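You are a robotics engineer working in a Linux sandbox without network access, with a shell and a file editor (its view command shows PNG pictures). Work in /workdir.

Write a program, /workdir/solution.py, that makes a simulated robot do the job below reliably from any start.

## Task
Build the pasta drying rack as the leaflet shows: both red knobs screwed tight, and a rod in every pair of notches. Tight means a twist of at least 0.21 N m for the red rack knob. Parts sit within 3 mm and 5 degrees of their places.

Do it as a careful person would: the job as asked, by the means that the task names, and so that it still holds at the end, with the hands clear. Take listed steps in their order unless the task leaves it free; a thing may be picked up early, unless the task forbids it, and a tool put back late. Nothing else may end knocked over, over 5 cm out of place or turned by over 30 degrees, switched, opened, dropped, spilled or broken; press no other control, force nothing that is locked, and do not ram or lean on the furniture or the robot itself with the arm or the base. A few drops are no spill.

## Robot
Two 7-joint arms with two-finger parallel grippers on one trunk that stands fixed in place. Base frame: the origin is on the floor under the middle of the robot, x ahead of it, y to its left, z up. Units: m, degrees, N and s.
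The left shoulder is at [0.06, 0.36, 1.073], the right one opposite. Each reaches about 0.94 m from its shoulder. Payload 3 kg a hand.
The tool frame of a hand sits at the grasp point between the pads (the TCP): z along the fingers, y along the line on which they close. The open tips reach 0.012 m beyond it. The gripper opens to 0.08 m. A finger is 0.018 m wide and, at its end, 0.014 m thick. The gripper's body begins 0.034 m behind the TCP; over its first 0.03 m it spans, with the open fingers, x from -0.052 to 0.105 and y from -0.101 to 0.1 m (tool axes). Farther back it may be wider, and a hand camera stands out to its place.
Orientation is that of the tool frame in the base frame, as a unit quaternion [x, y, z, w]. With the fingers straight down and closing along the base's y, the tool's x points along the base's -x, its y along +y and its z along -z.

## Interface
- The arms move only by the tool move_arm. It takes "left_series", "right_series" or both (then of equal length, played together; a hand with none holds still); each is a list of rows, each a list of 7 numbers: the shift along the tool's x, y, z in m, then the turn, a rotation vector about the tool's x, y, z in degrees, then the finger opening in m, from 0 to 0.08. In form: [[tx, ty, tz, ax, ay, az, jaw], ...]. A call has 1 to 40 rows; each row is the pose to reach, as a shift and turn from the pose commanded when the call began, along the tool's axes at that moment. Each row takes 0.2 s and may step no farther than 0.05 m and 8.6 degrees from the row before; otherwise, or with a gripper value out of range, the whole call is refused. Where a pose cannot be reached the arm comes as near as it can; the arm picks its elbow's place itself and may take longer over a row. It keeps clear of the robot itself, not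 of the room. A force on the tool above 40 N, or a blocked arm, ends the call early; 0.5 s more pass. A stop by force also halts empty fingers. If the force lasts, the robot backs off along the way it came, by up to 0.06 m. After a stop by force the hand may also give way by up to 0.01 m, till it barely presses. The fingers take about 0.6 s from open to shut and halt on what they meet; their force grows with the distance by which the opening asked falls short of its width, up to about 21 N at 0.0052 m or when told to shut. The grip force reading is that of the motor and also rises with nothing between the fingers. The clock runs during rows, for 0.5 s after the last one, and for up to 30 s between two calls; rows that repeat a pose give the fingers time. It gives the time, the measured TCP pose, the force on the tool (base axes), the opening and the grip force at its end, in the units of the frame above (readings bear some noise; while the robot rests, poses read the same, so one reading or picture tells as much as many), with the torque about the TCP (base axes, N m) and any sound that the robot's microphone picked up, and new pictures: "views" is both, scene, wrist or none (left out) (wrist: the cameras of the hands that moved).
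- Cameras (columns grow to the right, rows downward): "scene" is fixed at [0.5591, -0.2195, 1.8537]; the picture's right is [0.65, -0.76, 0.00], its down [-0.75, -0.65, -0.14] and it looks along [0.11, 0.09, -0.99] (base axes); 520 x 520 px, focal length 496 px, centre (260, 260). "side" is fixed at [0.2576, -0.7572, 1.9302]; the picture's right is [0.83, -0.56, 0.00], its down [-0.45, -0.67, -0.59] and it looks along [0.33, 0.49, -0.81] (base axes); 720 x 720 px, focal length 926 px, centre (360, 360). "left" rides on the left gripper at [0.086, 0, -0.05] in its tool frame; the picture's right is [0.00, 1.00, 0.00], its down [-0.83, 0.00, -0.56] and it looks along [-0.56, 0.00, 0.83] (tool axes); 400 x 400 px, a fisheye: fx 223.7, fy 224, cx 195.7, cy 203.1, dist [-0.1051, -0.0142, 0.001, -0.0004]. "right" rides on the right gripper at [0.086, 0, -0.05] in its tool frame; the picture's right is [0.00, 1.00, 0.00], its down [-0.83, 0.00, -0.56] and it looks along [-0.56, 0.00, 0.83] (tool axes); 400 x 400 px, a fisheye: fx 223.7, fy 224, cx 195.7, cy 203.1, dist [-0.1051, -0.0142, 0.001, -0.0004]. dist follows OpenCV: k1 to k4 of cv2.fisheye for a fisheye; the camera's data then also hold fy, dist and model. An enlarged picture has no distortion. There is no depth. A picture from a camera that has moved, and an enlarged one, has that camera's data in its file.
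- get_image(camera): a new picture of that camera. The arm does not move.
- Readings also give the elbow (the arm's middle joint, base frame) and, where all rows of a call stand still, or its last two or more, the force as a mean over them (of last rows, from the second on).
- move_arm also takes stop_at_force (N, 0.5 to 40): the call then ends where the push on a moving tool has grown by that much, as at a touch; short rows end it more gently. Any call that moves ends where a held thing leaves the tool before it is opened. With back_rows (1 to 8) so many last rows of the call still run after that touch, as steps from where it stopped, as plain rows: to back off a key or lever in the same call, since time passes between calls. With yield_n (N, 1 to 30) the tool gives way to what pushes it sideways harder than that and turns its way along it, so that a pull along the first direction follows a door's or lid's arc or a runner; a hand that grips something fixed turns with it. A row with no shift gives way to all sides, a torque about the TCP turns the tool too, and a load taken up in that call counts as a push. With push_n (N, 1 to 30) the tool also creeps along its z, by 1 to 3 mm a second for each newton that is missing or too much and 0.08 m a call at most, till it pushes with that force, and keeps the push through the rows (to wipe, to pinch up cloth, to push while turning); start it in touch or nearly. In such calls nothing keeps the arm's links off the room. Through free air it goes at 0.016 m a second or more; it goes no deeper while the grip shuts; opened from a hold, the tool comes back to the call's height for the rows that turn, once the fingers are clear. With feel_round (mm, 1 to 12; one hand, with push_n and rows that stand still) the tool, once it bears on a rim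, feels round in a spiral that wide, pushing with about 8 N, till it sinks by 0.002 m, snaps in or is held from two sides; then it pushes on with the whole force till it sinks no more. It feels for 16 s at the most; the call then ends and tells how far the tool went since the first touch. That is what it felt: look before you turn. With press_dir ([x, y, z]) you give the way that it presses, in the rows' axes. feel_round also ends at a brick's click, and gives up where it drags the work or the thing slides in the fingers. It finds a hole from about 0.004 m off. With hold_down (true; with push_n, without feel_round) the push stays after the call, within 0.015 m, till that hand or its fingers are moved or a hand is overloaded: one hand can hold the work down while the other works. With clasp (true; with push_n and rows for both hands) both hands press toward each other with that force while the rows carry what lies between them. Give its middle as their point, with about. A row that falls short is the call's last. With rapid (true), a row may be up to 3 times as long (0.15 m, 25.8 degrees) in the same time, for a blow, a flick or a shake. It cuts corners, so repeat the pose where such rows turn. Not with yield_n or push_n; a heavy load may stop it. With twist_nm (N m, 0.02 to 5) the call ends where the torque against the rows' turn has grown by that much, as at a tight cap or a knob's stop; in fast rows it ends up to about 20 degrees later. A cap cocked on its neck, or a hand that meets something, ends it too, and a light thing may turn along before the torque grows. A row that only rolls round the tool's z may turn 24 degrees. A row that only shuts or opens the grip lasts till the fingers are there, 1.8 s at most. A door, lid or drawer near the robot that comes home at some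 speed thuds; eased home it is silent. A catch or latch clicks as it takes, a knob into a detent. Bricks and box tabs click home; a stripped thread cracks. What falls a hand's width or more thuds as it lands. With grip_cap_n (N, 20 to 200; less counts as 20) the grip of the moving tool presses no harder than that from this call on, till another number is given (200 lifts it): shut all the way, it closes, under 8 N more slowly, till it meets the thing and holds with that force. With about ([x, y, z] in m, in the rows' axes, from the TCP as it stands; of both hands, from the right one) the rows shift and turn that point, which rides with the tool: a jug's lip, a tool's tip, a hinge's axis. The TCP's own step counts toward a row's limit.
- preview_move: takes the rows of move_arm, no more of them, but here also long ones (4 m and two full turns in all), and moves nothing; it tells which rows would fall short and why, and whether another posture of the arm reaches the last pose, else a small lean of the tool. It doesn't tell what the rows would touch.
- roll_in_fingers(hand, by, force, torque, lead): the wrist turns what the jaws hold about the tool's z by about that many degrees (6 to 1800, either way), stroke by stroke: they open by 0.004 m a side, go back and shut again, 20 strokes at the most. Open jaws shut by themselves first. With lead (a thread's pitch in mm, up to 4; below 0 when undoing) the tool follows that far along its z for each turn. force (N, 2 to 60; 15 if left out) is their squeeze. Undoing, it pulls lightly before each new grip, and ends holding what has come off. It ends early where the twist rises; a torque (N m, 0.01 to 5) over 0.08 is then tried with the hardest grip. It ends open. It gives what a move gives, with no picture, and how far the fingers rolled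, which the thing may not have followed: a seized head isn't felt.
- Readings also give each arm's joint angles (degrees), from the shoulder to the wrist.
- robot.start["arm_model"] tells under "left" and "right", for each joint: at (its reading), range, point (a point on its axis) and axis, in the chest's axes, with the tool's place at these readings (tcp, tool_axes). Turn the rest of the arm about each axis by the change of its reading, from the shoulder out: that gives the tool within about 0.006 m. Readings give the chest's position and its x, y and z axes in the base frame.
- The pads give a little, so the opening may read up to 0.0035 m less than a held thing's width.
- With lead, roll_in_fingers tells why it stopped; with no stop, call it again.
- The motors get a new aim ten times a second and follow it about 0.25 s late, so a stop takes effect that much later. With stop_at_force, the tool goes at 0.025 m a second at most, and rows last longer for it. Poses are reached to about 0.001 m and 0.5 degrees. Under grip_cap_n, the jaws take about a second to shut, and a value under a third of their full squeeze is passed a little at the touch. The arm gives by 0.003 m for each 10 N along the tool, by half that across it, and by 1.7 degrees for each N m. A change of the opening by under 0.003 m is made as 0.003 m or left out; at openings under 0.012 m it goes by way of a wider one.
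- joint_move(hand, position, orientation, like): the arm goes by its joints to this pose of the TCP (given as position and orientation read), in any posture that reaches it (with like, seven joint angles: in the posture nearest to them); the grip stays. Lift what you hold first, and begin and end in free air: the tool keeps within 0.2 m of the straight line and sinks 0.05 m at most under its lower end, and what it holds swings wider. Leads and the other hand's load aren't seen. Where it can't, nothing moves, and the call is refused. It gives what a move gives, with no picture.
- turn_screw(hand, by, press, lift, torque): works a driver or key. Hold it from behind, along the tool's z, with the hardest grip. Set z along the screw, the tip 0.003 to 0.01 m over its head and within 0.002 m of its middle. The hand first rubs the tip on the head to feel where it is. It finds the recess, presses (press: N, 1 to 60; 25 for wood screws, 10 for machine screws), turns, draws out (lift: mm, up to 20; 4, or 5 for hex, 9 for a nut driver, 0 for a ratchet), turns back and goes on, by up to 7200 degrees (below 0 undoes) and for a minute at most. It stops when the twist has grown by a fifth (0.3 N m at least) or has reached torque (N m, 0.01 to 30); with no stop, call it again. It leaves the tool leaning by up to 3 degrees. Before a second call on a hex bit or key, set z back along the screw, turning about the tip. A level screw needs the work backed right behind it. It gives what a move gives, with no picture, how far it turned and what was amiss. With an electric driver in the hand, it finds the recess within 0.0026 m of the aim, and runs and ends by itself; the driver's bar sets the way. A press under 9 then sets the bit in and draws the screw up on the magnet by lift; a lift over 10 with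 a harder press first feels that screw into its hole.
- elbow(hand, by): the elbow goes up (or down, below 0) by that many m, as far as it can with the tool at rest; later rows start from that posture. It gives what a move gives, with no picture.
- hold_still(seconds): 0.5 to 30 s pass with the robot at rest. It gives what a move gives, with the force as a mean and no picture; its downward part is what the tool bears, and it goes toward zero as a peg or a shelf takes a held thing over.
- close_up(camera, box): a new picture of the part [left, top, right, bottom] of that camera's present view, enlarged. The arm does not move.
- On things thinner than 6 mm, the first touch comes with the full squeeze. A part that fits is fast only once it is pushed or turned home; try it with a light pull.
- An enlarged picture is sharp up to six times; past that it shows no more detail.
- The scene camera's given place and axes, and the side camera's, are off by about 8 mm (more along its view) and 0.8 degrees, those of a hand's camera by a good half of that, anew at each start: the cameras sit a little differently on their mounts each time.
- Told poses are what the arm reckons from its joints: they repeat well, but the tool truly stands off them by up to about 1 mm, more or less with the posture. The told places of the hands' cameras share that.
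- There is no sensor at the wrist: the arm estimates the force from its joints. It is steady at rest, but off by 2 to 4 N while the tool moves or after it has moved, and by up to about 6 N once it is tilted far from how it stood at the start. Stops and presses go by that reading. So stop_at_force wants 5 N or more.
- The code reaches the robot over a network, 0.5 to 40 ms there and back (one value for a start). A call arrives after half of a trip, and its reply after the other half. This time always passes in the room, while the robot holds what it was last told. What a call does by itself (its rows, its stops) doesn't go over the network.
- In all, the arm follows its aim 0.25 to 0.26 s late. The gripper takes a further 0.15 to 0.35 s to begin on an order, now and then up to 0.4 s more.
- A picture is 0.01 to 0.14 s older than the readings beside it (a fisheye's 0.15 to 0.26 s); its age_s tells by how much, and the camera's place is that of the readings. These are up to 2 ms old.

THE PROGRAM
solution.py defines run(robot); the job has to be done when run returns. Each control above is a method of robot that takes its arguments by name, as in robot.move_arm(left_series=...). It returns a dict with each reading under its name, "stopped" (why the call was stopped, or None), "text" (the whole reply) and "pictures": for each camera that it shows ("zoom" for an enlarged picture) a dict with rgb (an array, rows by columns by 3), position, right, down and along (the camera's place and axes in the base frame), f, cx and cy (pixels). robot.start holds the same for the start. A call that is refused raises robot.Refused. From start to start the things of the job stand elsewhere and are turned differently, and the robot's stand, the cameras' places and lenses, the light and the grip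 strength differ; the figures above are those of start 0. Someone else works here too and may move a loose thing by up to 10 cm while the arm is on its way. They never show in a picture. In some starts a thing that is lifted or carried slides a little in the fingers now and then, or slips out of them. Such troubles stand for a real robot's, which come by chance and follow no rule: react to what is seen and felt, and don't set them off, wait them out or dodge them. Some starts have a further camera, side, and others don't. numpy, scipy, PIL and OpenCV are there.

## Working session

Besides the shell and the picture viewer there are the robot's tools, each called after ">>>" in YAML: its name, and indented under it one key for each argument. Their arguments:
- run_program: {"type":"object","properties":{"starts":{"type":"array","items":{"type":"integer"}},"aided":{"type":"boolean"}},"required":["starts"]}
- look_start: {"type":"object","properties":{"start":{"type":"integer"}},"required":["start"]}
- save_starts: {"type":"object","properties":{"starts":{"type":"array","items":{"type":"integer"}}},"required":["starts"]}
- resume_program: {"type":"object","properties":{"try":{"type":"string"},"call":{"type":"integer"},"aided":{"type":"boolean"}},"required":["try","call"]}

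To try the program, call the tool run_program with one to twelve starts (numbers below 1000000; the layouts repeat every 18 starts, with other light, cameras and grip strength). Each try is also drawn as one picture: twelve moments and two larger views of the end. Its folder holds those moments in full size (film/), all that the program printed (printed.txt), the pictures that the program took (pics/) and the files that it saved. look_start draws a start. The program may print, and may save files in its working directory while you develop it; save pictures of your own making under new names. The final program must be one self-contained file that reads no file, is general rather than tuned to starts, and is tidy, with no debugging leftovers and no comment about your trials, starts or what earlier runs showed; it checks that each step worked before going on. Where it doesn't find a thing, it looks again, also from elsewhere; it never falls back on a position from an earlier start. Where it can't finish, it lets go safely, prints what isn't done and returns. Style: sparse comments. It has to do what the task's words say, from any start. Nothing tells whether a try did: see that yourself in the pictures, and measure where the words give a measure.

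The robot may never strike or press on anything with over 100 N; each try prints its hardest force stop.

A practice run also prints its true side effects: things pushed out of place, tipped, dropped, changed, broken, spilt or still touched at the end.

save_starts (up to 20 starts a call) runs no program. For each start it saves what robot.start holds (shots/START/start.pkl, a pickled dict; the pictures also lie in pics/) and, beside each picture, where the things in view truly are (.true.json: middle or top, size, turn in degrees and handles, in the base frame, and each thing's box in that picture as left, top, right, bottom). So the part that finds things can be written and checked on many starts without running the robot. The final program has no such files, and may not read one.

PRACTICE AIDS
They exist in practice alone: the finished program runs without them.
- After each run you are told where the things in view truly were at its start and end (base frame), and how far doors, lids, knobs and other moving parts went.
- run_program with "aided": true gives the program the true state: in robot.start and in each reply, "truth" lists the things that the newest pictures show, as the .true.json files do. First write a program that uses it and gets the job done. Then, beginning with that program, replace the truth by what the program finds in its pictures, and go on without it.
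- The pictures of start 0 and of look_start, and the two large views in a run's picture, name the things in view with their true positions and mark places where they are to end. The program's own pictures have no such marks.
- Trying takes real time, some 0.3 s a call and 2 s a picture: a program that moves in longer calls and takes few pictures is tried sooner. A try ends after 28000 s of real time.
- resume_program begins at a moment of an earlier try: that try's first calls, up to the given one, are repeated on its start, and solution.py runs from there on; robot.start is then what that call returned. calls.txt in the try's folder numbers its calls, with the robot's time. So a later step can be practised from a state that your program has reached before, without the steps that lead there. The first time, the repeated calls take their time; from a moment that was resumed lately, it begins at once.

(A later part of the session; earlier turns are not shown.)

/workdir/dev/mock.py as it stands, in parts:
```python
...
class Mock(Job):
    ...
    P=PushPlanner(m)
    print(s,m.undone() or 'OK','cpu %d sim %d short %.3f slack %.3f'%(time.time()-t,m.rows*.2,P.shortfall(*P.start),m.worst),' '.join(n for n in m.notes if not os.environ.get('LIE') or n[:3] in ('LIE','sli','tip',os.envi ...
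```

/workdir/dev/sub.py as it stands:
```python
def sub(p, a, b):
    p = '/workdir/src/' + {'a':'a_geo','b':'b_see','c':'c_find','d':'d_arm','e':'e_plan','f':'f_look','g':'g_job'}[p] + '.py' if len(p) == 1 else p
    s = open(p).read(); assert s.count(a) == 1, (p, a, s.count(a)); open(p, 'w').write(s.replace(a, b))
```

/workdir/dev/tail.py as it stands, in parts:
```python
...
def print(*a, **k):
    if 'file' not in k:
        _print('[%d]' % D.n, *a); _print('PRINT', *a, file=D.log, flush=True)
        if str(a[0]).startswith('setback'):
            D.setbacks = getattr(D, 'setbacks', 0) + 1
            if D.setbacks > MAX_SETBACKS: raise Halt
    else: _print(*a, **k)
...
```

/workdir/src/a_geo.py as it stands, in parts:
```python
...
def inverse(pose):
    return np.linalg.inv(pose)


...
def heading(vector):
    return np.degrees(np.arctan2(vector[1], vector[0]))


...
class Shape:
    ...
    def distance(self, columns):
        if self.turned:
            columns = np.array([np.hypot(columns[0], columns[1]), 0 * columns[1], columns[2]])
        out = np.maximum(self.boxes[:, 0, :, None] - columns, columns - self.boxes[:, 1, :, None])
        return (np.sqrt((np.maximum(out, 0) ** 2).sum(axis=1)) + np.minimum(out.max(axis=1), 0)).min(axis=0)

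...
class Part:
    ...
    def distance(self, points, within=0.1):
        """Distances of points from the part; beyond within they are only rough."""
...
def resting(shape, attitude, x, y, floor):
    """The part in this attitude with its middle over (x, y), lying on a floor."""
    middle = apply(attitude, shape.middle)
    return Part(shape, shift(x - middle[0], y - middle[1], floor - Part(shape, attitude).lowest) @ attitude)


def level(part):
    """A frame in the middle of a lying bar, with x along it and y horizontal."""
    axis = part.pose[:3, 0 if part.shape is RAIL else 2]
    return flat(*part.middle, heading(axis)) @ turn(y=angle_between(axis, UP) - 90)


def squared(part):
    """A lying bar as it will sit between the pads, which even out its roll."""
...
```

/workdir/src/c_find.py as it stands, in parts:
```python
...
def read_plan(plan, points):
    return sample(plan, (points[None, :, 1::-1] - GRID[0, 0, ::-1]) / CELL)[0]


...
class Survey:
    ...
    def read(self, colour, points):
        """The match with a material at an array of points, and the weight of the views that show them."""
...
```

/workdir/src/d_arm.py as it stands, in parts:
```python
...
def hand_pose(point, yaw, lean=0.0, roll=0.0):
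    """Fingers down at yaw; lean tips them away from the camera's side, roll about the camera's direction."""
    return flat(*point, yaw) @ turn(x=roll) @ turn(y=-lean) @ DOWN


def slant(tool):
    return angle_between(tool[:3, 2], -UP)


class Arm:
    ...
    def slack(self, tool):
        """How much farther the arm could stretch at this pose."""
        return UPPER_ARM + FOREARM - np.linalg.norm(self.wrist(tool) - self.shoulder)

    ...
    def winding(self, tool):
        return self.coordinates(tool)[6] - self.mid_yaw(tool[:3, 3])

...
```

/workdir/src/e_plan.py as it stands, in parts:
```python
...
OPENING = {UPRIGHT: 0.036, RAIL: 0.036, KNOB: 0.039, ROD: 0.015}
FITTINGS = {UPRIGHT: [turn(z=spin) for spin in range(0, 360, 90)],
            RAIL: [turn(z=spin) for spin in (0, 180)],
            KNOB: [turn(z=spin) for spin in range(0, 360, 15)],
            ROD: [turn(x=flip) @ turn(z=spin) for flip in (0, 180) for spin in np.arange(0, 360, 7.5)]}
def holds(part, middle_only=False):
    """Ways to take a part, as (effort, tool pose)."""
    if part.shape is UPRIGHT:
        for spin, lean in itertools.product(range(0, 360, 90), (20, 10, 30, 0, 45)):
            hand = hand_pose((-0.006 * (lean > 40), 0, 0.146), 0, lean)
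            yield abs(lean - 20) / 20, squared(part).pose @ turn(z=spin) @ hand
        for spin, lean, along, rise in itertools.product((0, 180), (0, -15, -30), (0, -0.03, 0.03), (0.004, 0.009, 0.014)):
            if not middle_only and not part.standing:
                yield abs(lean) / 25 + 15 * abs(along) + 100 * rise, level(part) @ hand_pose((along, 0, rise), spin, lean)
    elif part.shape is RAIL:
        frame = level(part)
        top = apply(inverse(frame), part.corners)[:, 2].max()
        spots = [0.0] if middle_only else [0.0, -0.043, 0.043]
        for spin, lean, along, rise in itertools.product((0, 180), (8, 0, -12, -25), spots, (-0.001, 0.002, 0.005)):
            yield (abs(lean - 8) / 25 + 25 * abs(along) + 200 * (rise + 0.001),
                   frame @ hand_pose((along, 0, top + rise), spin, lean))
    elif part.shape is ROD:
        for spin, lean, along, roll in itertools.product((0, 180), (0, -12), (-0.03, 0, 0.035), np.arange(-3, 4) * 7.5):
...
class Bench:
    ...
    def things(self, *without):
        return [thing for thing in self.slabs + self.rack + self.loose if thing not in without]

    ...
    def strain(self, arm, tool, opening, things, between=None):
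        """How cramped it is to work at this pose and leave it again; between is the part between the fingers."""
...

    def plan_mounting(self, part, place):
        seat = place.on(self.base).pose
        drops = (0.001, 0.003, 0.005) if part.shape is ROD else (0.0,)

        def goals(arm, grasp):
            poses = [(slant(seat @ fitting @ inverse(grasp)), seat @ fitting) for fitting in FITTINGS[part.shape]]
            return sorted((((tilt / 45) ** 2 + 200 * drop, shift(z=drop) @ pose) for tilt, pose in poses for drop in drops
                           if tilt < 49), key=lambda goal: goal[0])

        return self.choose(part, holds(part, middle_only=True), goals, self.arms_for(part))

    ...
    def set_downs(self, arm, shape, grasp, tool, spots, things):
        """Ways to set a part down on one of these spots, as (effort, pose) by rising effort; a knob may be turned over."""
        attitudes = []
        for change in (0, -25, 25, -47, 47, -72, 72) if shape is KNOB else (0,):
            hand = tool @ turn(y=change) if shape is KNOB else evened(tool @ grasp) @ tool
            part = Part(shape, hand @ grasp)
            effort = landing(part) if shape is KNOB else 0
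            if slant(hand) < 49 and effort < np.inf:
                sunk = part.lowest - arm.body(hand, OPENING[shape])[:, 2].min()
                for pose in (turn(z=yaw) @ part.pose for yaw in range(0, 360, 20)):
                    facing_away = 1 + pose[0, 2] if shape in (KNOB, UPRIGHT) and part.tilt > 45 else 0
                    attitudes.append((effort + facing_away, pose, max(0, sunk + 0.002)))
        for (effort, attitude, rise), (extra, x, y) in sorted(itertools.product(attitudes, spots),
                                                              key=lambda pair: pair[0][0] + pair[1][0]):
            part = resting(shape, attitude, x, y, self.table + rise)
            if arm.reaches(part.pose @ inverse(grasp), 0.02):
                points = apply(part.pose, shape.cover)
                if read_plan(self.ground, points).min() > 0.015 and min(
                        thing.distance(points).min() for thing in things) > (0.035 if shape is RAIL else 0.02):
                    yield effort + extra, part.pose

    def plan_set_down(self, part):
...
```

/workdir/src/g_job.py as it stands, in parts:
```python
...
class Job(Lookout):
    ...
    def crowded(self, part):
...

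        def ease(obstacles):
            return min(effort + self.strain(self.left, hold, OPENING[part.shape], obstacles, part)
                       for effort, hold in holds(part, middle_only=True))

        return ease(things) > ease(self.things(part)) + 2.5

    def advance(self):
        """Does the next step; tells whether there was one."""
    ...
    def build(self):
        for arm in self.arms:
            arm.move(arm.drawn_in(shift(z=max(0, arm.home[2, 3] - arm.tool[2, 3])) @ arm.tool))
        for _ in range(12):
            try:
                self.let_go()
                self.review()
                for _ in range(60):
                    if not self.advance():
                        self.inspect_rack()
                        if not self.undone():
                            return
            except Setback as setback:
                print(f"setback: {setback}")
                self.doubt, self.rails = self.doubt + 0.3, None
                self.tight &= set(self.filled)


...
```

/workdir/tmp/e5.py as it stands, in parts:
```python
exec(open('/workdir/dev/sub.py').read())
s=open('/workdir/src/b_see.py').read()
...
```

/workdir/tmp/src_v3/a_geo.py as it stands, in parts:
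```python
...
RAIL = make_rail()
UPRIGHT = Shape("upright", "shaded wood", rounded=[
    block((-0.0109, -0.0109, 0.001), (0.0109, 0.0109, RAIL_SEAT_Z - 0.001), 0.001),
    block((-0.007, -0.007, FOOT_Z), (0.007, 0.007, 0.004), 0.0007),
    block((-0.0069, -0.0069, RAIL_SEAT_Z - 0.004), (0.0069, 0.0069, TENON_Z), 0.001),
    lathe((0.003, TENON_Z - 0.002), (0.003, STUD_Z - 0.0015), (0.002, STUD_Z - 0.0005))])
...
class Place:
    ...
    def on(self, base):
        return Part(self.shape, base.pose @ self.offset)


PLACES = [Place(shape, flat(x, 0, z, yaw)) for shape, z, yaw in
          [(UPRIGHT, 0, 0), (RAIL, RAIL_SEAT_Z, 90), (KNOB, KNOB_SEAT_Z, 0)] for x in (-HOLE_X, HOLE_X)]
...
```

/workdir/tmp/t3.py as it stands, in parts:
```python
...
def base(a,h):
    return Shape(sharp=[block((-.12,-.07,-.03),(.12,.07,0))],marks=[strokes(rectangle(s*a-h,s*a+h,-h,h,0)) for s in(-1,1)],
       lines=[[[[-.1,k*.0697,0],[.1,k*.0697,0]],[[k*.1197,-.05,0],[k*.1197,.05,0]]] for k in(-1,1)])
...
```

```bash
cd /workdir; cat > tmp/dbg_up.py <<'EOF'
import sys,os
sys.argv=['x','[]']
os.environ['LIE']='upright'; os.environ['N']='9'
exec(open('/workdir/dev/mock.py').read())
for s in (0,2,5):
  m=Mock(s)
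  try: m.build()
  except KeyboardInterrupt: pass
  print(s,m.notes,m.base.middle,heading(m.base.pose[:3,0]))
  p=[p for p in m.loose if p.shape is UPRIGHT]
  arm=m.left
  part=p[0] if p else arm.carried
  print(part.middle,heading(part.pose[:3,2]))
  for place in PLACES[:2]:
   if place in m.filled: continue
   for arm in m.arms:
    for e,h in holds(part,True):
        if slant(h)<49:
            print(arm.side,'pick',m.strain(arm,h,OPENING[UPRIGHT],m.things(part),part),arm.winding(h),arm.slack(h))
            grasp=inverse(h)@squared(part).pose
            for f in FITTINGS[UPRIGHT]:
                pose=place.on(m.base).pose@f; t=pose@inverse(grasp)
                print('   ',slant(t),arm.winding(t),arm.slack(t),m.strain(arm,t,OPENING[UPRIGHT],m.things(part),Part(UPRIGHT,pose)))
EOF
timeout 500 python tmp/dbg_up.py
```

```text
0 ['LIE(0.77,0.18,0.778 yaw14 tilt95)', 'knoL25>46@0.66,0.60', 'knoL25>46@0.65,0.60', 'push(0.697,-0.006,80)', 'uprL20>20', 'uprL6>0@0.72,0.53', 'knoL0>0@0.69,0.46', 'knoL25>46@0.72,0.63', 'uprL0>0@0.72,0.53', 'uprL0>0@0.72,0.53'] [ 0.6965 -0.0064  0.755 ] 80.71832009855939
[0.72   0.532  0.7499] 174.75046861703007
left pick inf -156.9185299254268 0.24719761644716115
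    45.00000000011461 149.2834376921116 0.044386207348478646 inf
    45.00000000011461 -121.30230862774762 -0.07526748029446928 inf
    45.00000000011461 -31.65992102660681 0.11980335225530203 0.00095708230847008
    45.00000000011461 58.929644146758676 0.21857473092887625 0.01148802187478874
right pick inf 73.25677461347101 -0.22942737161562043
    45.00000000011461 1.8395710951286333 0.10739595929171197 inf
    45.00000000011461 91.81985268176015 -0.11284361767578333 inf
    45.00000000011461 -178.79428363242525 -0.1065958382090163 inf
    45.00000000011461 -88.78121447849507 0.11231602070784719 0.05918263618808169
2 ['LIE(0.68,0.19,0.780 yaw293 tilt86)', 'knoL25>46@0.68,0.58', 'knoL25>46@0.68,0.58', 'push(0.788,0.073,-2)', 'push(0.800,0.101,0)', 'push(0.795,0.115,-4)', 'push(0.789,0.102,-5)', 'push(0.783,0.057,-10)', 'push(0.735,-0.019,-13)', 'push(0.724,-0.094,-4)', 'push(0.679,-0.091,-1)', 'push(0.691,0.012,28)'] [0.6911 0.0121 0.755 ] 28.20556853779296
[0.6802 0.1903 0.7804] -66.87873338605905
left pick inf -2.288963796259793 0.004651962313219293
    45.00000000011461 108.95204029771179 0.18248033415598708 0.13423057470089758
    45.00000000011461 -161.2796839326844 -0.031009077516913508 inf
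    45.00000000011461 -71.95810403677079 0.04200937332524968 1.073863979045124
    45.00000000011461 18.266410271743354 0.2426674583616385 0.00010605296406133838
right pick inf -149.07788304906748 0.007034561073732237
    45.00000000011461 -47.65849442687022 0.2850961322756128 0.0049144085007716614
    45.00000000011461 42.900881660897085 0.15292449378036377 0.0032268208141405007
    45.00000000011461 132.39066893977525 -0.01505483747768488 inf
    45.00000000011461 -138.16779021388416 0.1383708352772015 0.34716603280580405
left pick inf -2.288963796259793 0.004651962313219293
    45.00000000011461 96.82194637832458 0.11220849132521371 0.08371537269942489
    45.00000000011461 -173.25227965654085 -0.10867025546759823 inf
    45.00000000011461 -83.87360373766039 -0.0822034554220118 inf
    45.00000000011461 6.193899380093541 0.1331604754457959 1.402059884225976e-06
right pick inf -149.07788304906748 0.007034561073732237
    45.00000000011461 -47.072639185392404 0.10707366009160835 0.0046771809544551585
    45.00000000011461 43.36026147504188 -0.024236513113396363 inf
    45.00000000011461 132.95737375265185 -0.19461190977167497 inf
    45.00000000011461 -137.47508934600566 -0.03556590357123468 inf
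5 ['LIE(0.81,0.43,0.785 yaw185 tilt89)', 'raiL8>8@0.72,0.58', 'knoL47>25@0.65,0.56', 'tip', 'knoL25>46@0.62,0.55', 'uprL20>20', 'uprL0>0@0.74,0.68', 'uprL0>0@0.74,0.68', 'uprL0>0@0.74,0.68', 'uprL0>0@0.74,0.68'] [0.726 0.048 0.755] -99.0
[0.744  0.676  0.7499] 165.5172019751711
left pick inf -177.67708280542183 0.15850250668640675
    45.000000000114596 -36.31974434279539 0.09964218661666802 0.0016576052398339497
    45.000000000114596 54.232147786139876 0.21203948547517093 0.008240189458650234
    45.000000000114596 144.62865233856206 0.04934620904931042 inf
    45.000000000114596 -125.92070971303917 -0.08595153853569881 inf
right pick inf 61.03109879374361 -0.3966195502048373
    45.000000000114596 179.55486704573738 -0.16468314970091513 inf
    45.000000000114596 -90.44963960704331 0.05489986290279103 0.06375839011200932
    45.000000000114596 0.13045342145815653 0.05540945446064016 inf
    45.000000000114596 90.12914586304703 -0.1640251996393095 inf
```

```bash
cd /workdir; cat > tmp/ed.py <<'EOF'
exec(open('/workdir/dev/sub.py').read())
sub('e','''        for spin, lean, along, rise in itertools.product((0, 180), (0, -15, -30), (0, -0.03, 0.03), (0.004, 0.009, 0.014)):
            if not middle_only and not part.standing:
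                yield abs(lean) / 25 + 15 * abs(along) + 100 * rise, level(part) @ hand_pose((along, 0, rise), spin, lean)
''','''        spots = [] if middle_only or part.standing else [0, -0.03, 0.03, -0.055, 0.055]
        for spin, lean, along, rise in itertools.product((0, 180), (0, -15, -30, -42), spots, (0.004, 0.009, 0.014)):
            yield abs(lean) / 25 + 25 * abs(along) + 100 * rise, level(part) @ hand_pose((along, 0, rise), spin, lean)
''')
sub('e','''    def plan_mounting(self''','''    def ease(self, part, things):
        """The effort for the left hand to take a part in the way that mounting needs."""
        return min(effort + self.strain(self.left, hold, OPENING[part.shape], things, part)
                   for effort, hold in holds(part, middle_only=True))

    def plan_mounting(self''')
sub('e','''                if read_plan(self.ground, points).min() > 0.015 and min(
                        thing.distance(points).min() for thing in things) > (0.035 if shape is RAIL else 0.02):
                    yield effort + extra, part.pose
''','''                if (read_plan(self.ground, points).min() > 0.015
                        and min(thing.distance(points).min() for thing in things) > (0.035 if shape is RAIL else 0.02)
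                        and (shape is not UPRIGHT or self.ease(part, things) < 4)):
                    yield effort + extra, part.pose
''')
sub('g','''
        def ease(obstacles):
            return min(effort + self.strain(self.left, hold, OPENING[part.shape], obstacles, part)
                       for effort, hold in holds(part, middle_only=True))

        return ease(things) > ease(self.things(part)) + 2.5
''','''        return self.ease(part, things) > self.ease(part, self.things(part)) + 2.5
''')
sub('g','for _ in range(12):','for _ in range(20):')
EOF
python tmp/ed.py; (LIE=upright N=32 timeout 550 python dev/mock.py "range(0,9)" > tmp/m1.txt 2>&1 &  LIE=upright N=32 timeout 550 python dev/mock.py "range(9,18)" > tmp/m2.txt 2>&1; wait); cat tmp/m1.txt tmp/m2.txt | cut -c1-220 | uniq -c
```

```text
      1 0 OK cpu 14 sim 454 short 0.000 slack 0.022 LIE(0.77,0.18,0.778 yaw14 tilt95) uprL20>20 uprL6>0@0.70,0.46 uprL44>44
      1 1 OK cpu 9 sim 414 short 0.000 slack 0.021 LIE(0.74,0.50,0.785 yaw51 tilt89) uprL20>20 uprL45>44
      1 2 OK cpu 25 sim 555 short 0.000 slack 0.011 LIE(0.68,0.19,0.780 yaw293 tilt86) uprL20>20 uprL3>0@0.77,0.56 uprL45>44
      1 3 OK cpu 51 sim 644 short 0.017 slack 0.011 LIE(0.64,0.16,0.751 yaw288 tilt89) uprL20>20 uprL0>0@0.70,0.29 uprL45>44
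      1 4 OK cpu 10 sim 420 short 0.000 slack 0.015 LIE(0.76,0.23,0.779 yaw288 tilt83) uprL20>20 uprL7>0@0.72,0.65 uprL45>44
      1 5 OK cpu 14 sim 436 short 0.000 slack 0.022 LIE(0.81,0.43,0.785 yaw185 tilt89) tip uprL20>20 uprL0>0@0.67,0.24 uprL45>44
      1 6 ['1 x upright not in place', '2 x rail not in place', '2 x knob not in place', '8 x rod not in place'] cpu 128 sim 243 short 0.000 slack 0.019 LIE(0.74,0.21,0.781 yaw132 tilt89) uprL20>20 uprL15>15@0.73,0.59 uprL14>15@
      1 7 OK cpu 11 sim 472 short 0.000 slack 0.011 LIE(0.76,0.47,0.779 yaw279 tilt94) tip uprL20>20 uprL4>0@0.79,0.53 uprL44>44
      1 8 OK cpu 7 sim 426 short 0.000 slack 0.015 LIE(0.70,0.51,0.762 yaw114 tilt83) uprL38>44 uprL20>20 slide
      1 9 OK cpu 17 sim 490 short 0.000 slack 0.014 LIE(0.82,0.18,0.763 yaw217 tilt83) uprL20>20 uprL7>0@0.79,0.56 uprL45>44 slide
      1 10 OK cpu 21 sim 511 short 0.000 slack 0.014 LIE(0.84,0.15,0.763 yaw298 tilt83) uprL20>20 uprL6>0@0.72,0.47 uprL45>44
      1 11 OK cpu 6 sim 392 short 0.000 slack 0.006 LIE(0.65,0.28,0.761 yaw216 tilt84) uprL20>20 uprL39>44
      1 12 OK cpu 20 sim 469 short 0.000 slack 0.019 LIE(0.68,0.49,0.786 yaw68 tilt79) uprL34>44 uprL20>20
      1 13 OK cpu 16 sim 463 short 0.000 slack 0.012 LIE(0.82,0.45,0.785 yaw291 tilt89) uprL45>44 uprL20>20
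      1 14 OK cpu 18 sim 446 short 0.000 slack 0.016 LIE(0.81,0.22,0.775 yaw252 tilt99) uprL20>20 uprL9>0@0.67,0.56 uprL44>44
      1 15 OK cpu 10 sim 461 short 0.000 slack 0.016 LIE(0.78,0.43,0.785 yaw123 tilt89) uprL20>20 uprL0>0@0.72,0.56 uprL45>44
      1 16 OK cpu 15 sim 484 short 0.000 slack 0.015 LIE(0.75,0.25,0.774 yaw33 tilt86) uprL41>44 uprL20>20
     20 setback: no upright can be taken
      1 17 ['1 x upright not in place', '2 x rail not in place', '2 x knob not in place', '8 x rod not in place'] cpu 7 sim 573 short 0.000 slack 0.030 LIE(0.81,0.13,0.781 yaw200 tilt89) uprL20>20
```

```bash
cd /workdir; sed -i 's/for s in (0,2,5):/for s in (6,):/' tmp/dbg_up.py; timeout 500 python tmp/dbg_up.py
```

```text
6 ['LIE(0.74,0.21,0.781 yaw132 tilt89)', 'knoL25>46@0.63,0.64', 'knoL25>46@0.70,0.65', 'push(0.697,0.146,-149)', 'push(0.685,0.156,-152)', 'push(0.697,0.128,-159)', 'uprL20>20', 'uprL15>15@0.73,0.59', 'push(0.698,0.113,-154)', 'uprL14>15@0.67,0.58'] [0.6982 0.1133 0.755 ] -154.9655840631968
[0.672  0.58   0.7514] -167.13579367366387
left pick inf -142.6733846922321 0.27811316219248744
    45.00000000011461 -83.29351568680178 0.06460989649484672 inf
    45.00000000011461 6.797965332612819 0.2805459318575887 2.034350413611944e-06
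    45.00000000011461 97.57449459634552 0.2567452857512456 0.08634858425760132
    45.00000000011461 -172.52720915748313 0.03633534853993203 inf
right pick inf 88.49641364841409 -0.20273022462786705
    45.00000000011461 122.13310859653723 -0.07464315754316764 inf
    45.00000000011461 -148.44846495295266 0.04783223191144548 0.4822643714305594
    45.00000000011461 -58.0854004804215 0.22005035077764507 0.010843710929636497
    45.00000000011461 32.499789254980044 0.11877225318800355 0.0010627525575902267
```

```bash
cd /workdir; cat > tmp/ed.py <<'EOF'
exec(open('/workdir/dev/sub.py').read())
sub('e','self.ease(part, things) < 4)):','self.ease(resting(shape, attitude, x, y, self.table), things) < 3.3)):')
EOF
python tmp/ed.py; (LIE=upright N=32 timeout 550 python dev/mock.py "[6,0,3]" > tmp/m1.txt 2>&1; LIE=rail N=32 timeout 450 python dev/mock.py "range(18)" >> tmp/m1.txt 2>&1 &  LIE=rod N=32 timeout 450 python dev/mock.py "range(18)" > tmp/m2.txt 2>&1; wait); cat tmp/m1.txt tmp/m2.txt | sed 's/rodR[0-9]*>[0-9]* //g' | cut -c1-200 | uniq -c
```

```text
     20 setback: no upright can be taken
      1 6 ['1 x upright not in place', '2 x rail not in place', '2 x knob not in place', '8 x rod not in place'] cpu 90 sim 639 short 0.000 slack 0.019 LIE(0.74,0.21,0.781 yaw132 tilt89) uprL20>20 slide
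      1 0 OK cpu 11 sim 454 short 0.000 slack 0.022 LIE(0.77,0.18,0.778 yaw14 tilt95) uprL20>20 uprL6>0@0.70,0.46 uprL44>44
      1 3 OK cpu 38 sim 644 short 0.017 slack 0.011 LIE(0.64,0.16,0.751 yaw288 tilt89) uprL20>20 uprL0>0@0.70,0.29 uprL45>44
      1 0 OK cpu 11 sim 443 short 0.000 slack 0.009 LIE(0.81,0.48,0.749 yaw218 tilt0) raiL8>8 raiL8>8
      1 1 ['2 x upright not in place', '2 x rail not in place', '2 x knob not in place', '8 x rod not in place'] cpu 42 sim 516 short 0.000 slack 0.021 LIE(0.74,0.50,0.779 yaw51 tilt166) raiL5>8@0.72,0.27 tip
      1 2 OK cpu 6 sim 492 short 0.000 slack 0.011 LIE(0.68,0.19,0.787 yaw293 tilt89) raiL2>0@0.74,0.51 tip raiL8>8 raiL8>8
      1 3 ['2 x upright not in place', '2 x rail not in place', '2 x knob not in place', '8 x rod not in place'] cpu 20 sim 512 short 0.182 slack 0.029 LIE(0.64,0.16,0.749 yaw288 tilt179) raiR8>7@0.60,-0.09 r
      1 4 OK cpu 13 sim 547 short 0.000 slack 0.011 LIE(0.76,0.23,0.778 yaw288 tilt6) raiL6>0@0.72,0.65 raiL8>8 raiL7>8
      1 5 OK cpu 8 sim 437 short 0.000 slack 0.022 LIE(0.81,0.43,0.769 yaw185 tilt89) raiL8>8@0.72,0.58 raiL8>8@0.76,0.67 tip tip raiL8>8 raiL8>8
      1 6 OK cpu 8 sim 460 short 0.000 slack 0.025 LIE(0.74,0.21,0.783 yaw132 tilt89) raiL8>8@0.79,0.65 raiL8>7@0.74,0.65 tip raiL8>8 raiL8>8
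      1 7 OK cpu 7 sim 463 short 0.000 slack 0.011 LIE(0.76,0.47,0.770 yaw279 tilt170) raiL17>8@0.72,0.58 tip tip raiL8>8 raiL8>8
      1 8 ['2 x upright not in place', '2 x rail not in place', '2 x knob not in place', '8 x rod not in place'] cpu 11 sim 486 short 0.062 slack 0.026 LIE(0.70,0.51,0.762 yaw114 tilt89) raiL12>7@0.67,0.56 ti
      1 9 OK cpu 14 sim 461 short 0.000 slack 0.017 LIE(0.82,0.18,0.766 yaw217 tilt89) raiL14>7@0.68,0.57 tip raiL8>8 raiL8>8
      1 10 OK cpu 16 sim 515 short 0.000 slack 0.014 LIE(0.84,0.15,0.765 yaw298 tilt89) raiL2>8@0.70,0.46 tip raiL8>8 raiL8>8
      1 11 OK cpu 6 sim 428 short 0.000 slack 0.013 LIE(0.65,0.28,0.773 yaw216 tilt89) raiL17>8@0.70,0.63 tip raiL8>8 raiL8>8
      1 12 OK cpu 16 sim 442 short 0.000 slack 0.015 LIE(0.68,0.49,0.764 yaw68 tilt6) raiL8>8 raiL14>8
      1 13 OK cpu 11 sim 494 short 0.000 slack 0.012 LIE(0.64,0.49,0.769 yaw220 tilt89) raiL8>8@0.70,0.60 raiL8>8@0.70,0.60 tip raiL8>8 raiL8>8
      1 14 OK cpu 11 sim 501 short 0.000 slack 0.019 LIE(0.78,0.27,0.785 yaw206 tilt178) raiL6>8@0.73,0.46 tip raiL8>8@0.77,0.46 tip raiL8>8 raiL8>8
      1 15 OK cpu 10 sim 500 short 0.000 slack 0.020 LIE(0.75,0.12,0.779 yaw258 tilt0) raiL8>7@0.70,0.65 raiL8>8 raiL7>8
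      1 16 OK cpu 9 sim 487 short 0.000 slack 0.018 LIE(0.76,0.06,0.783 yaw314 tilt89) raiL8>8@0.72,0.65 tip raiL8>8 raiL8>8
      1 17 OK cpu 11 sim 445 short 0.000 slack 0.011 LIE(0.81,0.13,0.779 yaw200 tilt179) raiL8>8@0.70,0.65 tip tip raiL8>8 raiL8>8
      1 0 OK cpu 12 sim 440 short 0.000 slack 0.009 LIE(0.77,-0.23,0.748 yaw14 tilt89) rodR15>37
     20 setback: no rod can be taken
      1 1 ['1 x rod not in place'] cpu 12 sim 880 short 0.000 slack 0.020 LIE(0.74,0.08,0.778 yaw51 tilt89) rodR15>37
      1 2 OK cpu 8 sim 461 short 0.000 slack 0.011 LIE(0.68,-0.22,0.774 yaw293 tilt77) rodR15>37
      1 3 OK cpu 8 sim 449 short 0.000 slack 0.015 LIE(0.64,-0.24,0.769 yaw288 tilt80) rodR15>37
     20 setback: no rod can be taken
      1 4 ['1 x rod not in place'] cpu 7 sim 843 short 0.000 slack 0.015 LIE(0.84,-0.12,0.748 yaw351 tilt89) rodR15>37
     20 setback: no rod can be taken
      1 5 ['1 x rod not in place'] cpu 10 sim 854 short 0.000 slack 0.022 LIE(0.81,0.01,0.774 yaw185 tilt77) tip rodR15>37
      1 6 OK cpu 6 sim 394 short 0.000 slack 0.019 LIE(0.74,-0.20,0.774 yaw132 tilt89) rodR15>37
     20 setback: no rod can be taken
      1 7 ['1 x rod not in place'] cpu 12 sim 915 short 0.000 slack 0.011 LIE(0.76,0.05,0.778 yaw279 tilt89) tip rodR15>37
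     20 setback: no rod can be taken
      1 8 ['1 x rod not in place'] cpu 15 sim 871 short 0.000 slack 0.011 LIE(0.70,0.09,0.768 yaw114 tilt99) slide rodR15>30
      1 9 OK cpu 10 sim 431 short 0.000 slack 0.017 LIE(0.82,-0.22,0.775 yaw217 tilt89) slide rodR15>37
      1 10 OK cpu 15 sim 525 short 0.000 slack 0.012 LIE(0.84,-0.26,0.776 yaw298 tilt91) rodR15>37
      1 11 OK cpu 4 sim 394 short 0.000 slack 0.013 LIE(0.65,-0.13,0.771 yaw216 tilt89) rodR15>37
     20 setback: no rod can be taken
      1 12 ['1 x rod not in place'] cpu 30 sim 897 short 0.000 slack 0.014 LIE(0.68,0.08,0.748 yaw68 tilt89) rodR15>37
     20 setback: no rod can be taken
      1 13 ['1 x rod not in place'] cpu 18 sim 943 short 0.000 slack 0.011 LIE(0.82,0.03,0.778 yaw291 tilt89) rodR15>37
      1 14 OK cpu 14 sim 459 short 0.000 slack 0.017 LIE(0.81,-0.19,0.776 yaw252 tilt90) rodR15>37
     20 setback: no rod can be taken
      1 15 ['1 x rod not in place'] cpu 14 sim 882 short 0.000 slack 0.015 LIE(0.78,0.02,0.778 yaw123 tilt89) rodR15>37
      1 16 OK cpu 13 sim 454 short 0.000 slack 0.018 LIE(0.75,-0.16,0.774 yaw33 tilt102) rodR15>37
      1 17 OK cpu 11 sim 404 short 0.000 slack 0.011 LIE(0.81,-0.28,0.773 yaw200 tilt89) rodR15>37
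```

```bash
cd /workdir; grep -l "left the tool" runs/*/log.txt; for f in $(grep -l "left the tool" runs/*/log.txt); do echo $f; grep -B4 -m1 "left the tool" $f | cut -c1-170; done; grep -h "has slipped" runs/*/printed.txt | sort | uniq -c; ls runs | tail -22 | tr '\n' ' '
```

```text
runs/030_start11/log.txt
runs/033_start11/log.txt
runs/037_start15/log.txt
runs/037_start8/log.txt
runs/030_start11/log.txt
260 t480 move L 2 settle<regrip_knob<screw<set_knob  [0.7971 0.1132 0.9512] yaw76.4 sl0 F [-2.8, 5.1, 8.2] T [-0.05, 0.01, -0.11] gap 0.0384 1.0
261 t481 move L 2 settle<regrip_knob<screw<set_knob  [0.7962 0.113  0.9512] yaw76.2 sl0 F [-2.7, 4.7, 10.2] T [-0.03, 0.08, -0.09] gap 0.0384 0.9
262 t482 move L 1 grip<regrip_knob<screw<set_knob  [0.7958 0.1137 0.9517] yaw76.9 sl0 F [-2.4, 5.6, 11.5] T [0.0, 0.29, 0.06] gap 0.0264 26.1
263 t486 move L 40 turn_knob<screw<set_knob {'twist_nm': 0.25} [0.7981 0.1128 0.9437] yaw4.9 sl0 F [4.2, 2.2, -2.0] T [-0.14, 0.01, -0.06] gap 0.0 19.4
   >> stopped in row 11 (left hand): the held thing left the tool; the commanded pose is now the measured one
runs/033_start11/log.txt
   >> stopped in row 6 (left hand): the torque grew by the amount asked; the commanded pose is now the measured one
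   STOPPED: stopped in row 6 (left hand): the torque grew by the amount asked; the commanded pose is now the measured one
344 t583 hold L 0 rest<twist_felt<screw<set_knob  [0.783  0.1339 0.957 ] yaw43.5 sl0 F [0.0, 1.4, -1.8] T [-0.17, 0.0, 0.13] gap 0.0264 26.3 q 28 46 -16 67 13 67 55
345 t587 move L 36 turn_knob<screw<set_knob {'twist_nm': 0.25} [0.7808 0.1345 0.9557] yaw-38.8 sl0 F [-0.9, 0.7, -0.2] T [0.0, 0.22, -0.05] gap 0.0 20.5 q 19 45 -2 68 2 6
   >> stopped in row 13 (left hand): the held thing left the tool; the commanded pose is now the measured one
runs/037_start15/log.txt
632 t1077 move R 1 grip<take  [ 0.7855 -0.2683  0.7667] yaw83.6 sl7 F [0.7, -0.2, 2.1] T [-0.05, 0.06, 0.0] gap 0.0087 40.6 q 26 56 -22 84 27 37 -90
633 t1078 move R 4 take  [ 0.7857 -0.2674  0.801 ] yaw83.6 sl7 F [-1.5, -0.3, 0.5] T [0.0, -0.16, -0.07] gap 0.0087 41.1 q 26 52 -23 86 26 39 -90
634 t1081 move R 23 travel<carry<set_rod  [ 0.7738 -0.2358  1.0112] yaw93.3 sl7 F [0.0, -1.1, 3.5] T [0.13, -0.05, -0.01] gap 0.0 31.3 q 32 33 -28 85 14 58 -91
   >> heard: thud
   >> stopped in row 8 (right hand): the held thing left the tool; the commanded pose is now the measured one
runs/037_start8/log.txt
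127 t215 move L 6 take {'stop_at_force': 10} [0.7894 0.257  0.9115] yaw3.4 sl20 F [0.6, -0.4, 1.2] T [-0.02, 0.11, -0.03] gap 0.0362 0.2 q 35 40 -30 97 28 30 -4
128 t216 move L 1 grip<take  [0.7895 0.2571 0.9115] yaw3.4 sl20 F [0.8, 0.0, 1.0] T [0.01, 0.13, -0.02] gap 0.0213 45.3 q 35 40 -30 97 27 30 -4
129 t218 move L 4 take  [0.7893 0.2569 0.9467] yaw3.4 sl20 F [0.2, 0.3, 0.2] T [-0.17, 0.07, -0.16] gap 0.0216 0.1 q 36 37 -32 97 25 33 -2
130 t218 move L 12 travel<carry<set_upright  [0.7895 0.2571 0.9588] yaw3.4 sl20 F [-0.9, -0.2, -0.6] T [-0.11, 0.02, -0.01] gap 0.0043 45.2 q 37 36 -32 96 24 34 -2
   >> stopped in row 1 (left hand): the held thing left the tool; the commanded pose is now the measured one
021_start3 022_start3 023_start3 024_start3 025_start11 026_start11 027_start11 028_start16 029_start11 030_start11 031_start11 032_start11 033_start11 033_start5 034_start11 035_start11 036_start11 036_start5 037_start12 037_start15 037_start8 037_start9 
```

```bash
cd /workdir; cat src/a_geo.py | sed -n 150,326p
```

```text
        self.points = np.vstack([s.points for s in self.solids])
        self.boxes = np.array([(s.low, s.high) for s in self.solids])
        self.cover = np.vstack([skin(s.low, s.high, 0.012) for s in self.solids])

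    def hides(self, eye, points):
        rays, middle = unit(points - eye), self.middle - eye
        near = np.linalg.norm(np.cross(rays, middle), axis=1) < self.radius
        if near.any():
            near[near] = np.any([s.hides(eye, points[near]) for s in self.solids], axis=0)
        return near

    def distance(self, columns):
        if self.turned:
            columns = np.array([np.hypot(columns[0], columns[1]), 0 * columns[1], columns[2]])
        out = np.maximum(self.boxes[:, 0, :, None] - columns, columns - self.boxes[:, 1, :, None])
        return (np.sqrt((np.maximum(out, 0) ** 2).sum(axis=1)) + np.minimum(out.max(axis=1), 0)).min(axis=0)

    def edges(self, eye, gap):
        """Points on the edges, gap radians apart as seen from eye; their directions; which are marks."""
        marks = np.vstack([self.marks] + [s.outline(eye) for s in self.ends])
        pairs = np.vstack([marks, self.lines] + [s.outline(eye) for s in self.rounded])
        is_mark = np.arange(len(pairs)) < len(marks)
        runs, ranges = pairs[:, 1] - pairs[:, 0], np.linalg.norm(pairs - eye, axis=2)
        spans = np.linalg.norm(np.diff(unit(pairs - eye), axis=1)[:, 0], axis=1) * np.where(is_mark, 2.5, 1)
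        ends = np.cumsum(spans)
        steps = np.arange(gap / 2, ends[-1], gap)
        index = np.searchsorted(ends, steps)
        share = 1 - (ends[index] - steps) / spans[index]
        share = share * ranges[index, 0] / (share * ranges[index, 0] + (1 - share) * ranges[index, 1])
        end = (0.001 / np.linalg.norm(runs[index], axis=1)).clip(max=0.3)
        points = pairs[index, 0] + (end + (1 - 2 * end) * share)[:, None] * runs[index]
        return points, unit(runs[index]), is_mark[index]


# ---------------------------------------------------------------- the parts

HOLE_X = 0.09
FOOT_Z, RAIL_SEAT_Z, TENON_Z, KNOB_SEAT_Z, STUD_Z = -0.019, 0.15, 0.1665, 0.168, 0.18
RAIL_Z, ROD_Z, RIB_Y = 0.018, 0.0145, 0.0975
NOTCH_X = sorted(side * (0.03 + 0.026 * i) for side in (-1, 1) for i in range(4))
BOARD_HOLES, BOARD_PEGS = [(0.015, -0.06), (0.085, -0.06)], [(-0.05, -0.06), (-0.105, -0.06)]


def slab(name, colour, half_x, half_y, thickness, corner, marks=(), pieces=(), lines=()):
    """A board with rounded corners; its origin is the middle of its top."""
    arcs = ring(corner, 0, 16)
    rim = np.array([arcs[(4 * k + i) % 16] + (sx * (half_x - corner), sy * (half_y - corner), 0)
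                    for k, (sx, sy) in enumerate([(1, 1), (-1, 1), (-1, -1), (1, -1)]) for i in range(5)])
    foot = rim - (0, 0, thickness)
    return Shape(name, colour, sharp=[np.vstack([rim, foot]), *pieces], lines=[strokes(rim), strokes(foot), *lines],
                 marks=marks)


def make_rail():
    half_x, half_y, floor = 0.1218, 0.0128, 0.0095
    ends = [-half_x] + [x + side * 0.007 for x in NOTCH_X for side in (-1, 1)] + [half_x]
    teeth = list(zip(ends[::2], ends[1::2]))
    curve = [(-0.007, RAIL_Z), (-0.0054, 0.0131), (-0.003, 0.0102), (0, floor)]
    curve += [(-x, z) for x, z in curve[-2::-1]]
    lines = [strokes(rectangle(a, b, -half_y, half_y, RAIL_Z)) for a, b in teeth]
    lines += [strokes([(x + u, y, z) for u, z in curve], False) for x in NOTCH_X for y in (-half_y, half_y)]
    lines += [strokes(rectangle(-half_x, half_x, -half_y, half_y, 0))]
    lines += [[[(x, y, 0), (x, y, RAIL_Z)]] for x in (-half_x, half_x) for y in (-half_y, half_y)]
    pieces = [block((a, -half_y, 0), (b, half_y, RAIL_Z)) for a, b in teeth]
    pieces += [block((-half_x, -half_y, 0), (half_x, half_y, floor))]
    return Shape("rail", "brown", sharp=pieces, lines=lines,
                 marks=[strokes(rectangle(-0.0075, 0.0075, -0.0075, 0.0075, z)) for z in (0, RAIL_Z)])


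BASE = slab("base", "wood", 0.12, 0.07, 0.03, 0.012,
            marks=[strokes(rectangle(x - 0.0076, x + 0.0076, -0.0076, 0.0076, 0)) for x in (-HOLE_X, HOLE_X)])
BOARD = slab("parts board", "dark", 0.135, 0.1, 0.016, 0.01,
             pieces=[lathe((0.0025, 0), (0.0025, 0.008)) + (x, y, 0) for x, y in BOARD_PEGS])
TRAY = slab("rod board", "stained", 0.125, 0.125, 0.004, 0.003,
            pieces=[block((-0.125, y - 0.006, 0), (0.125, y + 0.006, 0.0198)) for y in (-RIB_Y, RIB_Y)],
            lines=[strokes(rectangle(x - 0.008, x + 0.008, y - 0.006, y + 0.006, 0.02))
                   for x in 0.03 * np.arange(-3, 4) for y in (-RIB_Y, RIB_Y)])
RAIL = make_rail()
UPRIGHT = Shape("upright", "wood",
                rounded=[block((-0.0109, -0.0109, 0.001), (0.0109, 0.0109, RAIL_SEAT_Z - 0.001), 0.001),
                         lathe((0.003, TENON_Z - 0.002), (0.003, STUD_Z - 0.0015), (0.002, STUD_Z - 0.0005))],
                ends=[block((-0.007, -0.007, FOOT_Z), (0.007, 0.007, 0.004), 0.0007),
                      block((-0.0069, -0.0069, RAIL_SEAT_Z - 0.004), (0.0069, 0.0069, TENON_Z), 0.001)])
KNOB = Shape("knob", "red", turned=True,
             rounded=[lathe((0.011, 0.004), (0.0145, 0.008), (0.0145, 0.018), (0.014, 0.02), (0.0125, 0.0215),
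                            (0.0105, 0.022)), lathe((0.011, 0), (0.011, 0.004))],
             lines=[strokes(ring(0.011, 0)), strokes(ring(0.0145, 0.008))], marks=[strokes(ring(0.0034, 0, 12))])
ROD = Shape("rod", "wood", turned=True, rounded=[lathe((0.005, -0.108), (0.005, 0.108))], ends=[
    lathe(*[(r, side * z) for r, z in [(0.0062, 0.1055), (0.0075, 0.107), (0.0075, 0.1125), (0.0065, 0.1155),
                                       (0.004, 0.1165)]]) for side in (-1, 1)])
FINGER = Shape("finger", None, sharp=[np.vstack([block((-0.01, 0, -0.008), (0.01, 0.016, 0.013)),
                                                 block((-0.012, 0, -0.04), (0.012, 0.028, -0.02))])])
PADS = Shape("pads", None, sharp=[block((-0.009, 0.04, -0.006), (0.009, 0.048, 0.009)) * (1, side, 1) for side in (-1, 1)],
             marks=[strokes(np.multiply(line, (1, side, 1)), False) for side in (-1, 1) for line in (
                 [(0.009, 0.041, 0.009), (0.009, 0.0495, 0.009), (0.009, 0.0495, -0.006)],
                 [(0.009, 0.0482, -0.006), (-0.009, 0.0482, -0.006), (-0.009, 0.041, -0.006)])])
PALM = Shape("palm", None, sharp=[block((-0.02, -0.1, -0.06), (0.02, 0.1, -0.0335))])


class Part:
    def __init__(self, shape, pose):
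        self.shape = shape
        self.put(pose)

    def put(self, pose):
        self.pose, self.middle, self.corners = pose, apply(pose, self.shape.middle), apply(pose, self.shape.corners)
        self.low, self.high = self.corners.min(axis=0), self.corners.max(axis=0)

    @property
    def lowest(self):
        return apply(self.pose, self.shape.points)[:, 2].min()

    @property
    def tilt(self):
        return angle_between(self.pose[:3, 2], UP)

    @property
    def standing(self):
        return self.shape is UPRIGHT and self.tilt < 45

    def hides(self, eye, points):
        back = inverse(self.pose)
        return self.shape.hides(apply(back, eye), apply(back, points))

    def distance(self, points, within=0.1):
        """Distances of points from the part; beyond within they are only rough."""
        columns = self.pose[:3, :3].T @ points.T - (self.pose[:3, 3] @ self.pose[:3, :3])[:, None]
        distances = np.maximum(self.shape.low[:, None] - columns, columns - self.shape.high[:, None]).max(axis=0)
        near = distances < within
        if near.any():
            distances[near] = self.shape.distance(columns.compress(near, axis=1))
        return distances


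def resting(shape, attitude, x, y, floor):
    """The part in this attitude with its middle over (x, y), lying on a floor."""
    middle = apply(attitude, shape.middle)
    return Part(shape, shift(x - middle[0], y - middle[1], floor - Part(shape, attitude).lowest) @ attitude)


def level(part):
    """A frame in the middle of a lying bar, with x along it and y horizontal."""
    axis = part.pose[:3, 0 if part.shape is RAIL else 2]
    return flat(*part.middle, heading(axis)) @ turn(y=angle_between(axis, UP) - 90)


def squared(part):
    """A lying bar as it will sit between the pads, which even out its roll."""
    if part.shape is KNOB or part.standing:
        return part
    frame = level(part)
    roll = heading((inverse(frame) @ part.pose)[1:3, 1])
    return Part(part.shape, frame @ turn(x=-roll if part.shape is ROD else -wrap(roll, 90)) @ inverse(frame) @ part.pose)


def evened(pose):
    """The rotation that sets the steepest axis of a pose upright."""
    axis = pose[:3, np.abs(pose[2, :3]).argmax()]
    axis = axis * np.sign(axis[2])
    return turn(*unit(np.cross(axis, UP)) * angle_between(axis, UP))


class Place:
    """Where a part belongs, in the frame of the rack's base."""

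    def __init__(self, shape, offset):
        self.shape, self.offset = shape, offset

    def on(self, base):
        return Part(self.shape, base.pose @ self.offset)


PLACES = [Place(shape, flat(x, 0, z, yaw)) for shape, z, yaw in
          [(UPRIGHT, 0, 0), (RAIL, RAIL_SEAT_Z, 90), (KNOB, KNOB_SEAT_Z, 0)] for x in (-HOLE_X, HOLE_X)]
PLACES += [Place(ROD, shift(0, y, RAIL_SEAT_Z + ROD_Z) @ turn(y=90)) for y in NOTCH_X]
```

```bash
cd /workdir; sed -i "s/ if not os.environ.get('LIE') or n\[:3\] in/ if not os.environ.get('LIE') or os.environ.get('ALL') or n[:3] in/" dev/mock.py; ALL=1 LIE=rail N=16 timeout 450 python dev/mock.py "[1,3,8]" | cut -c1-520
```

```text
1 ['2 x upright not in place', '2 x rail not in place', '2 x knob not in place', '8 x rod not in place'] cpu 32 sim 299 short 0.000 slack 0.021 LIE(0.74,0.50,0.779 yaw51 tilt166) knoL25>46@0.63,0.65 knoL47>25@0.71,0.66 knoL25>46@0.62,0.65 push(0.693,0.076,118) raiL5>8@0.72,0.27 tip raiL8>8@0.72,0.27 tip raiL8>8@0.72,0.27 raiL8>7@0.72,0.27 raiL7>8@0.72,0.27 raiL8>7@0.72,0.27 raiL7>8@0.72,0.27 raiL8>7@0.72,0.27 raiL7>8@0.72,0.27 raiL8>7@0.72,0.27
3 ['2 x upright not in place', '2 x rail not in place', '2 x knob not in place', '8 x rod not in place'] cpu 16 sim 294 short 0.182 slack 0.029 LIE(0.64,0.16,0.749 yaw288 tilt179) knoL47>25@0.65,0.66 raiR8>7@0.60,-0.09 knoL25>46@0.69,0.66 raiR7>8@0.60,-0.04 raiR8>7@0.60,-0.04 raiR7>8@0.60,-0.04 raiR8>7@0.60,-0.04 raiR7>8@0.60,-0.04 raiR8>7@0.60,-0.04 raiR7>8@0.60,-0.04 raiR8>7@0.60,-0.04 raiR7>8@0.60,-0.04 raiR8>7@0.60,-0.04 raiR7>8@0.60,-0.04 raiR8>7@0.60,-0.04 raiR7>8@0.60,-0.04
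8 ['2 x upright not in place', '2 x rail not in place', '2 x knob not in place', '8 x rod not in place'] cpu 8 sim 273 short 0.062 slack 0.026 LIE(0.70,0.51,0.762 yaw114 tilt89) knoL0>0@0.74,0.60 raiL12>7@0.67,0.56 knoL0>0@0.69,0.65 tip knoL0>0@0.69,0.68 knoL0>0@0.69,0.68 knoL0>0@0.69,0.68 knoL0>0@0.69,0.68 knoL0>0@0.69,0.68 knoL0>0@0.69,0.68 knoL0>0@0.69,0.68 knoL0>0@0.69,0.68 knoL0>0@0.69,0.68 knoL0>0@0.69,0.68 knoL0>0@0.69,0.68 knoL0>0@0.69,0.68
```

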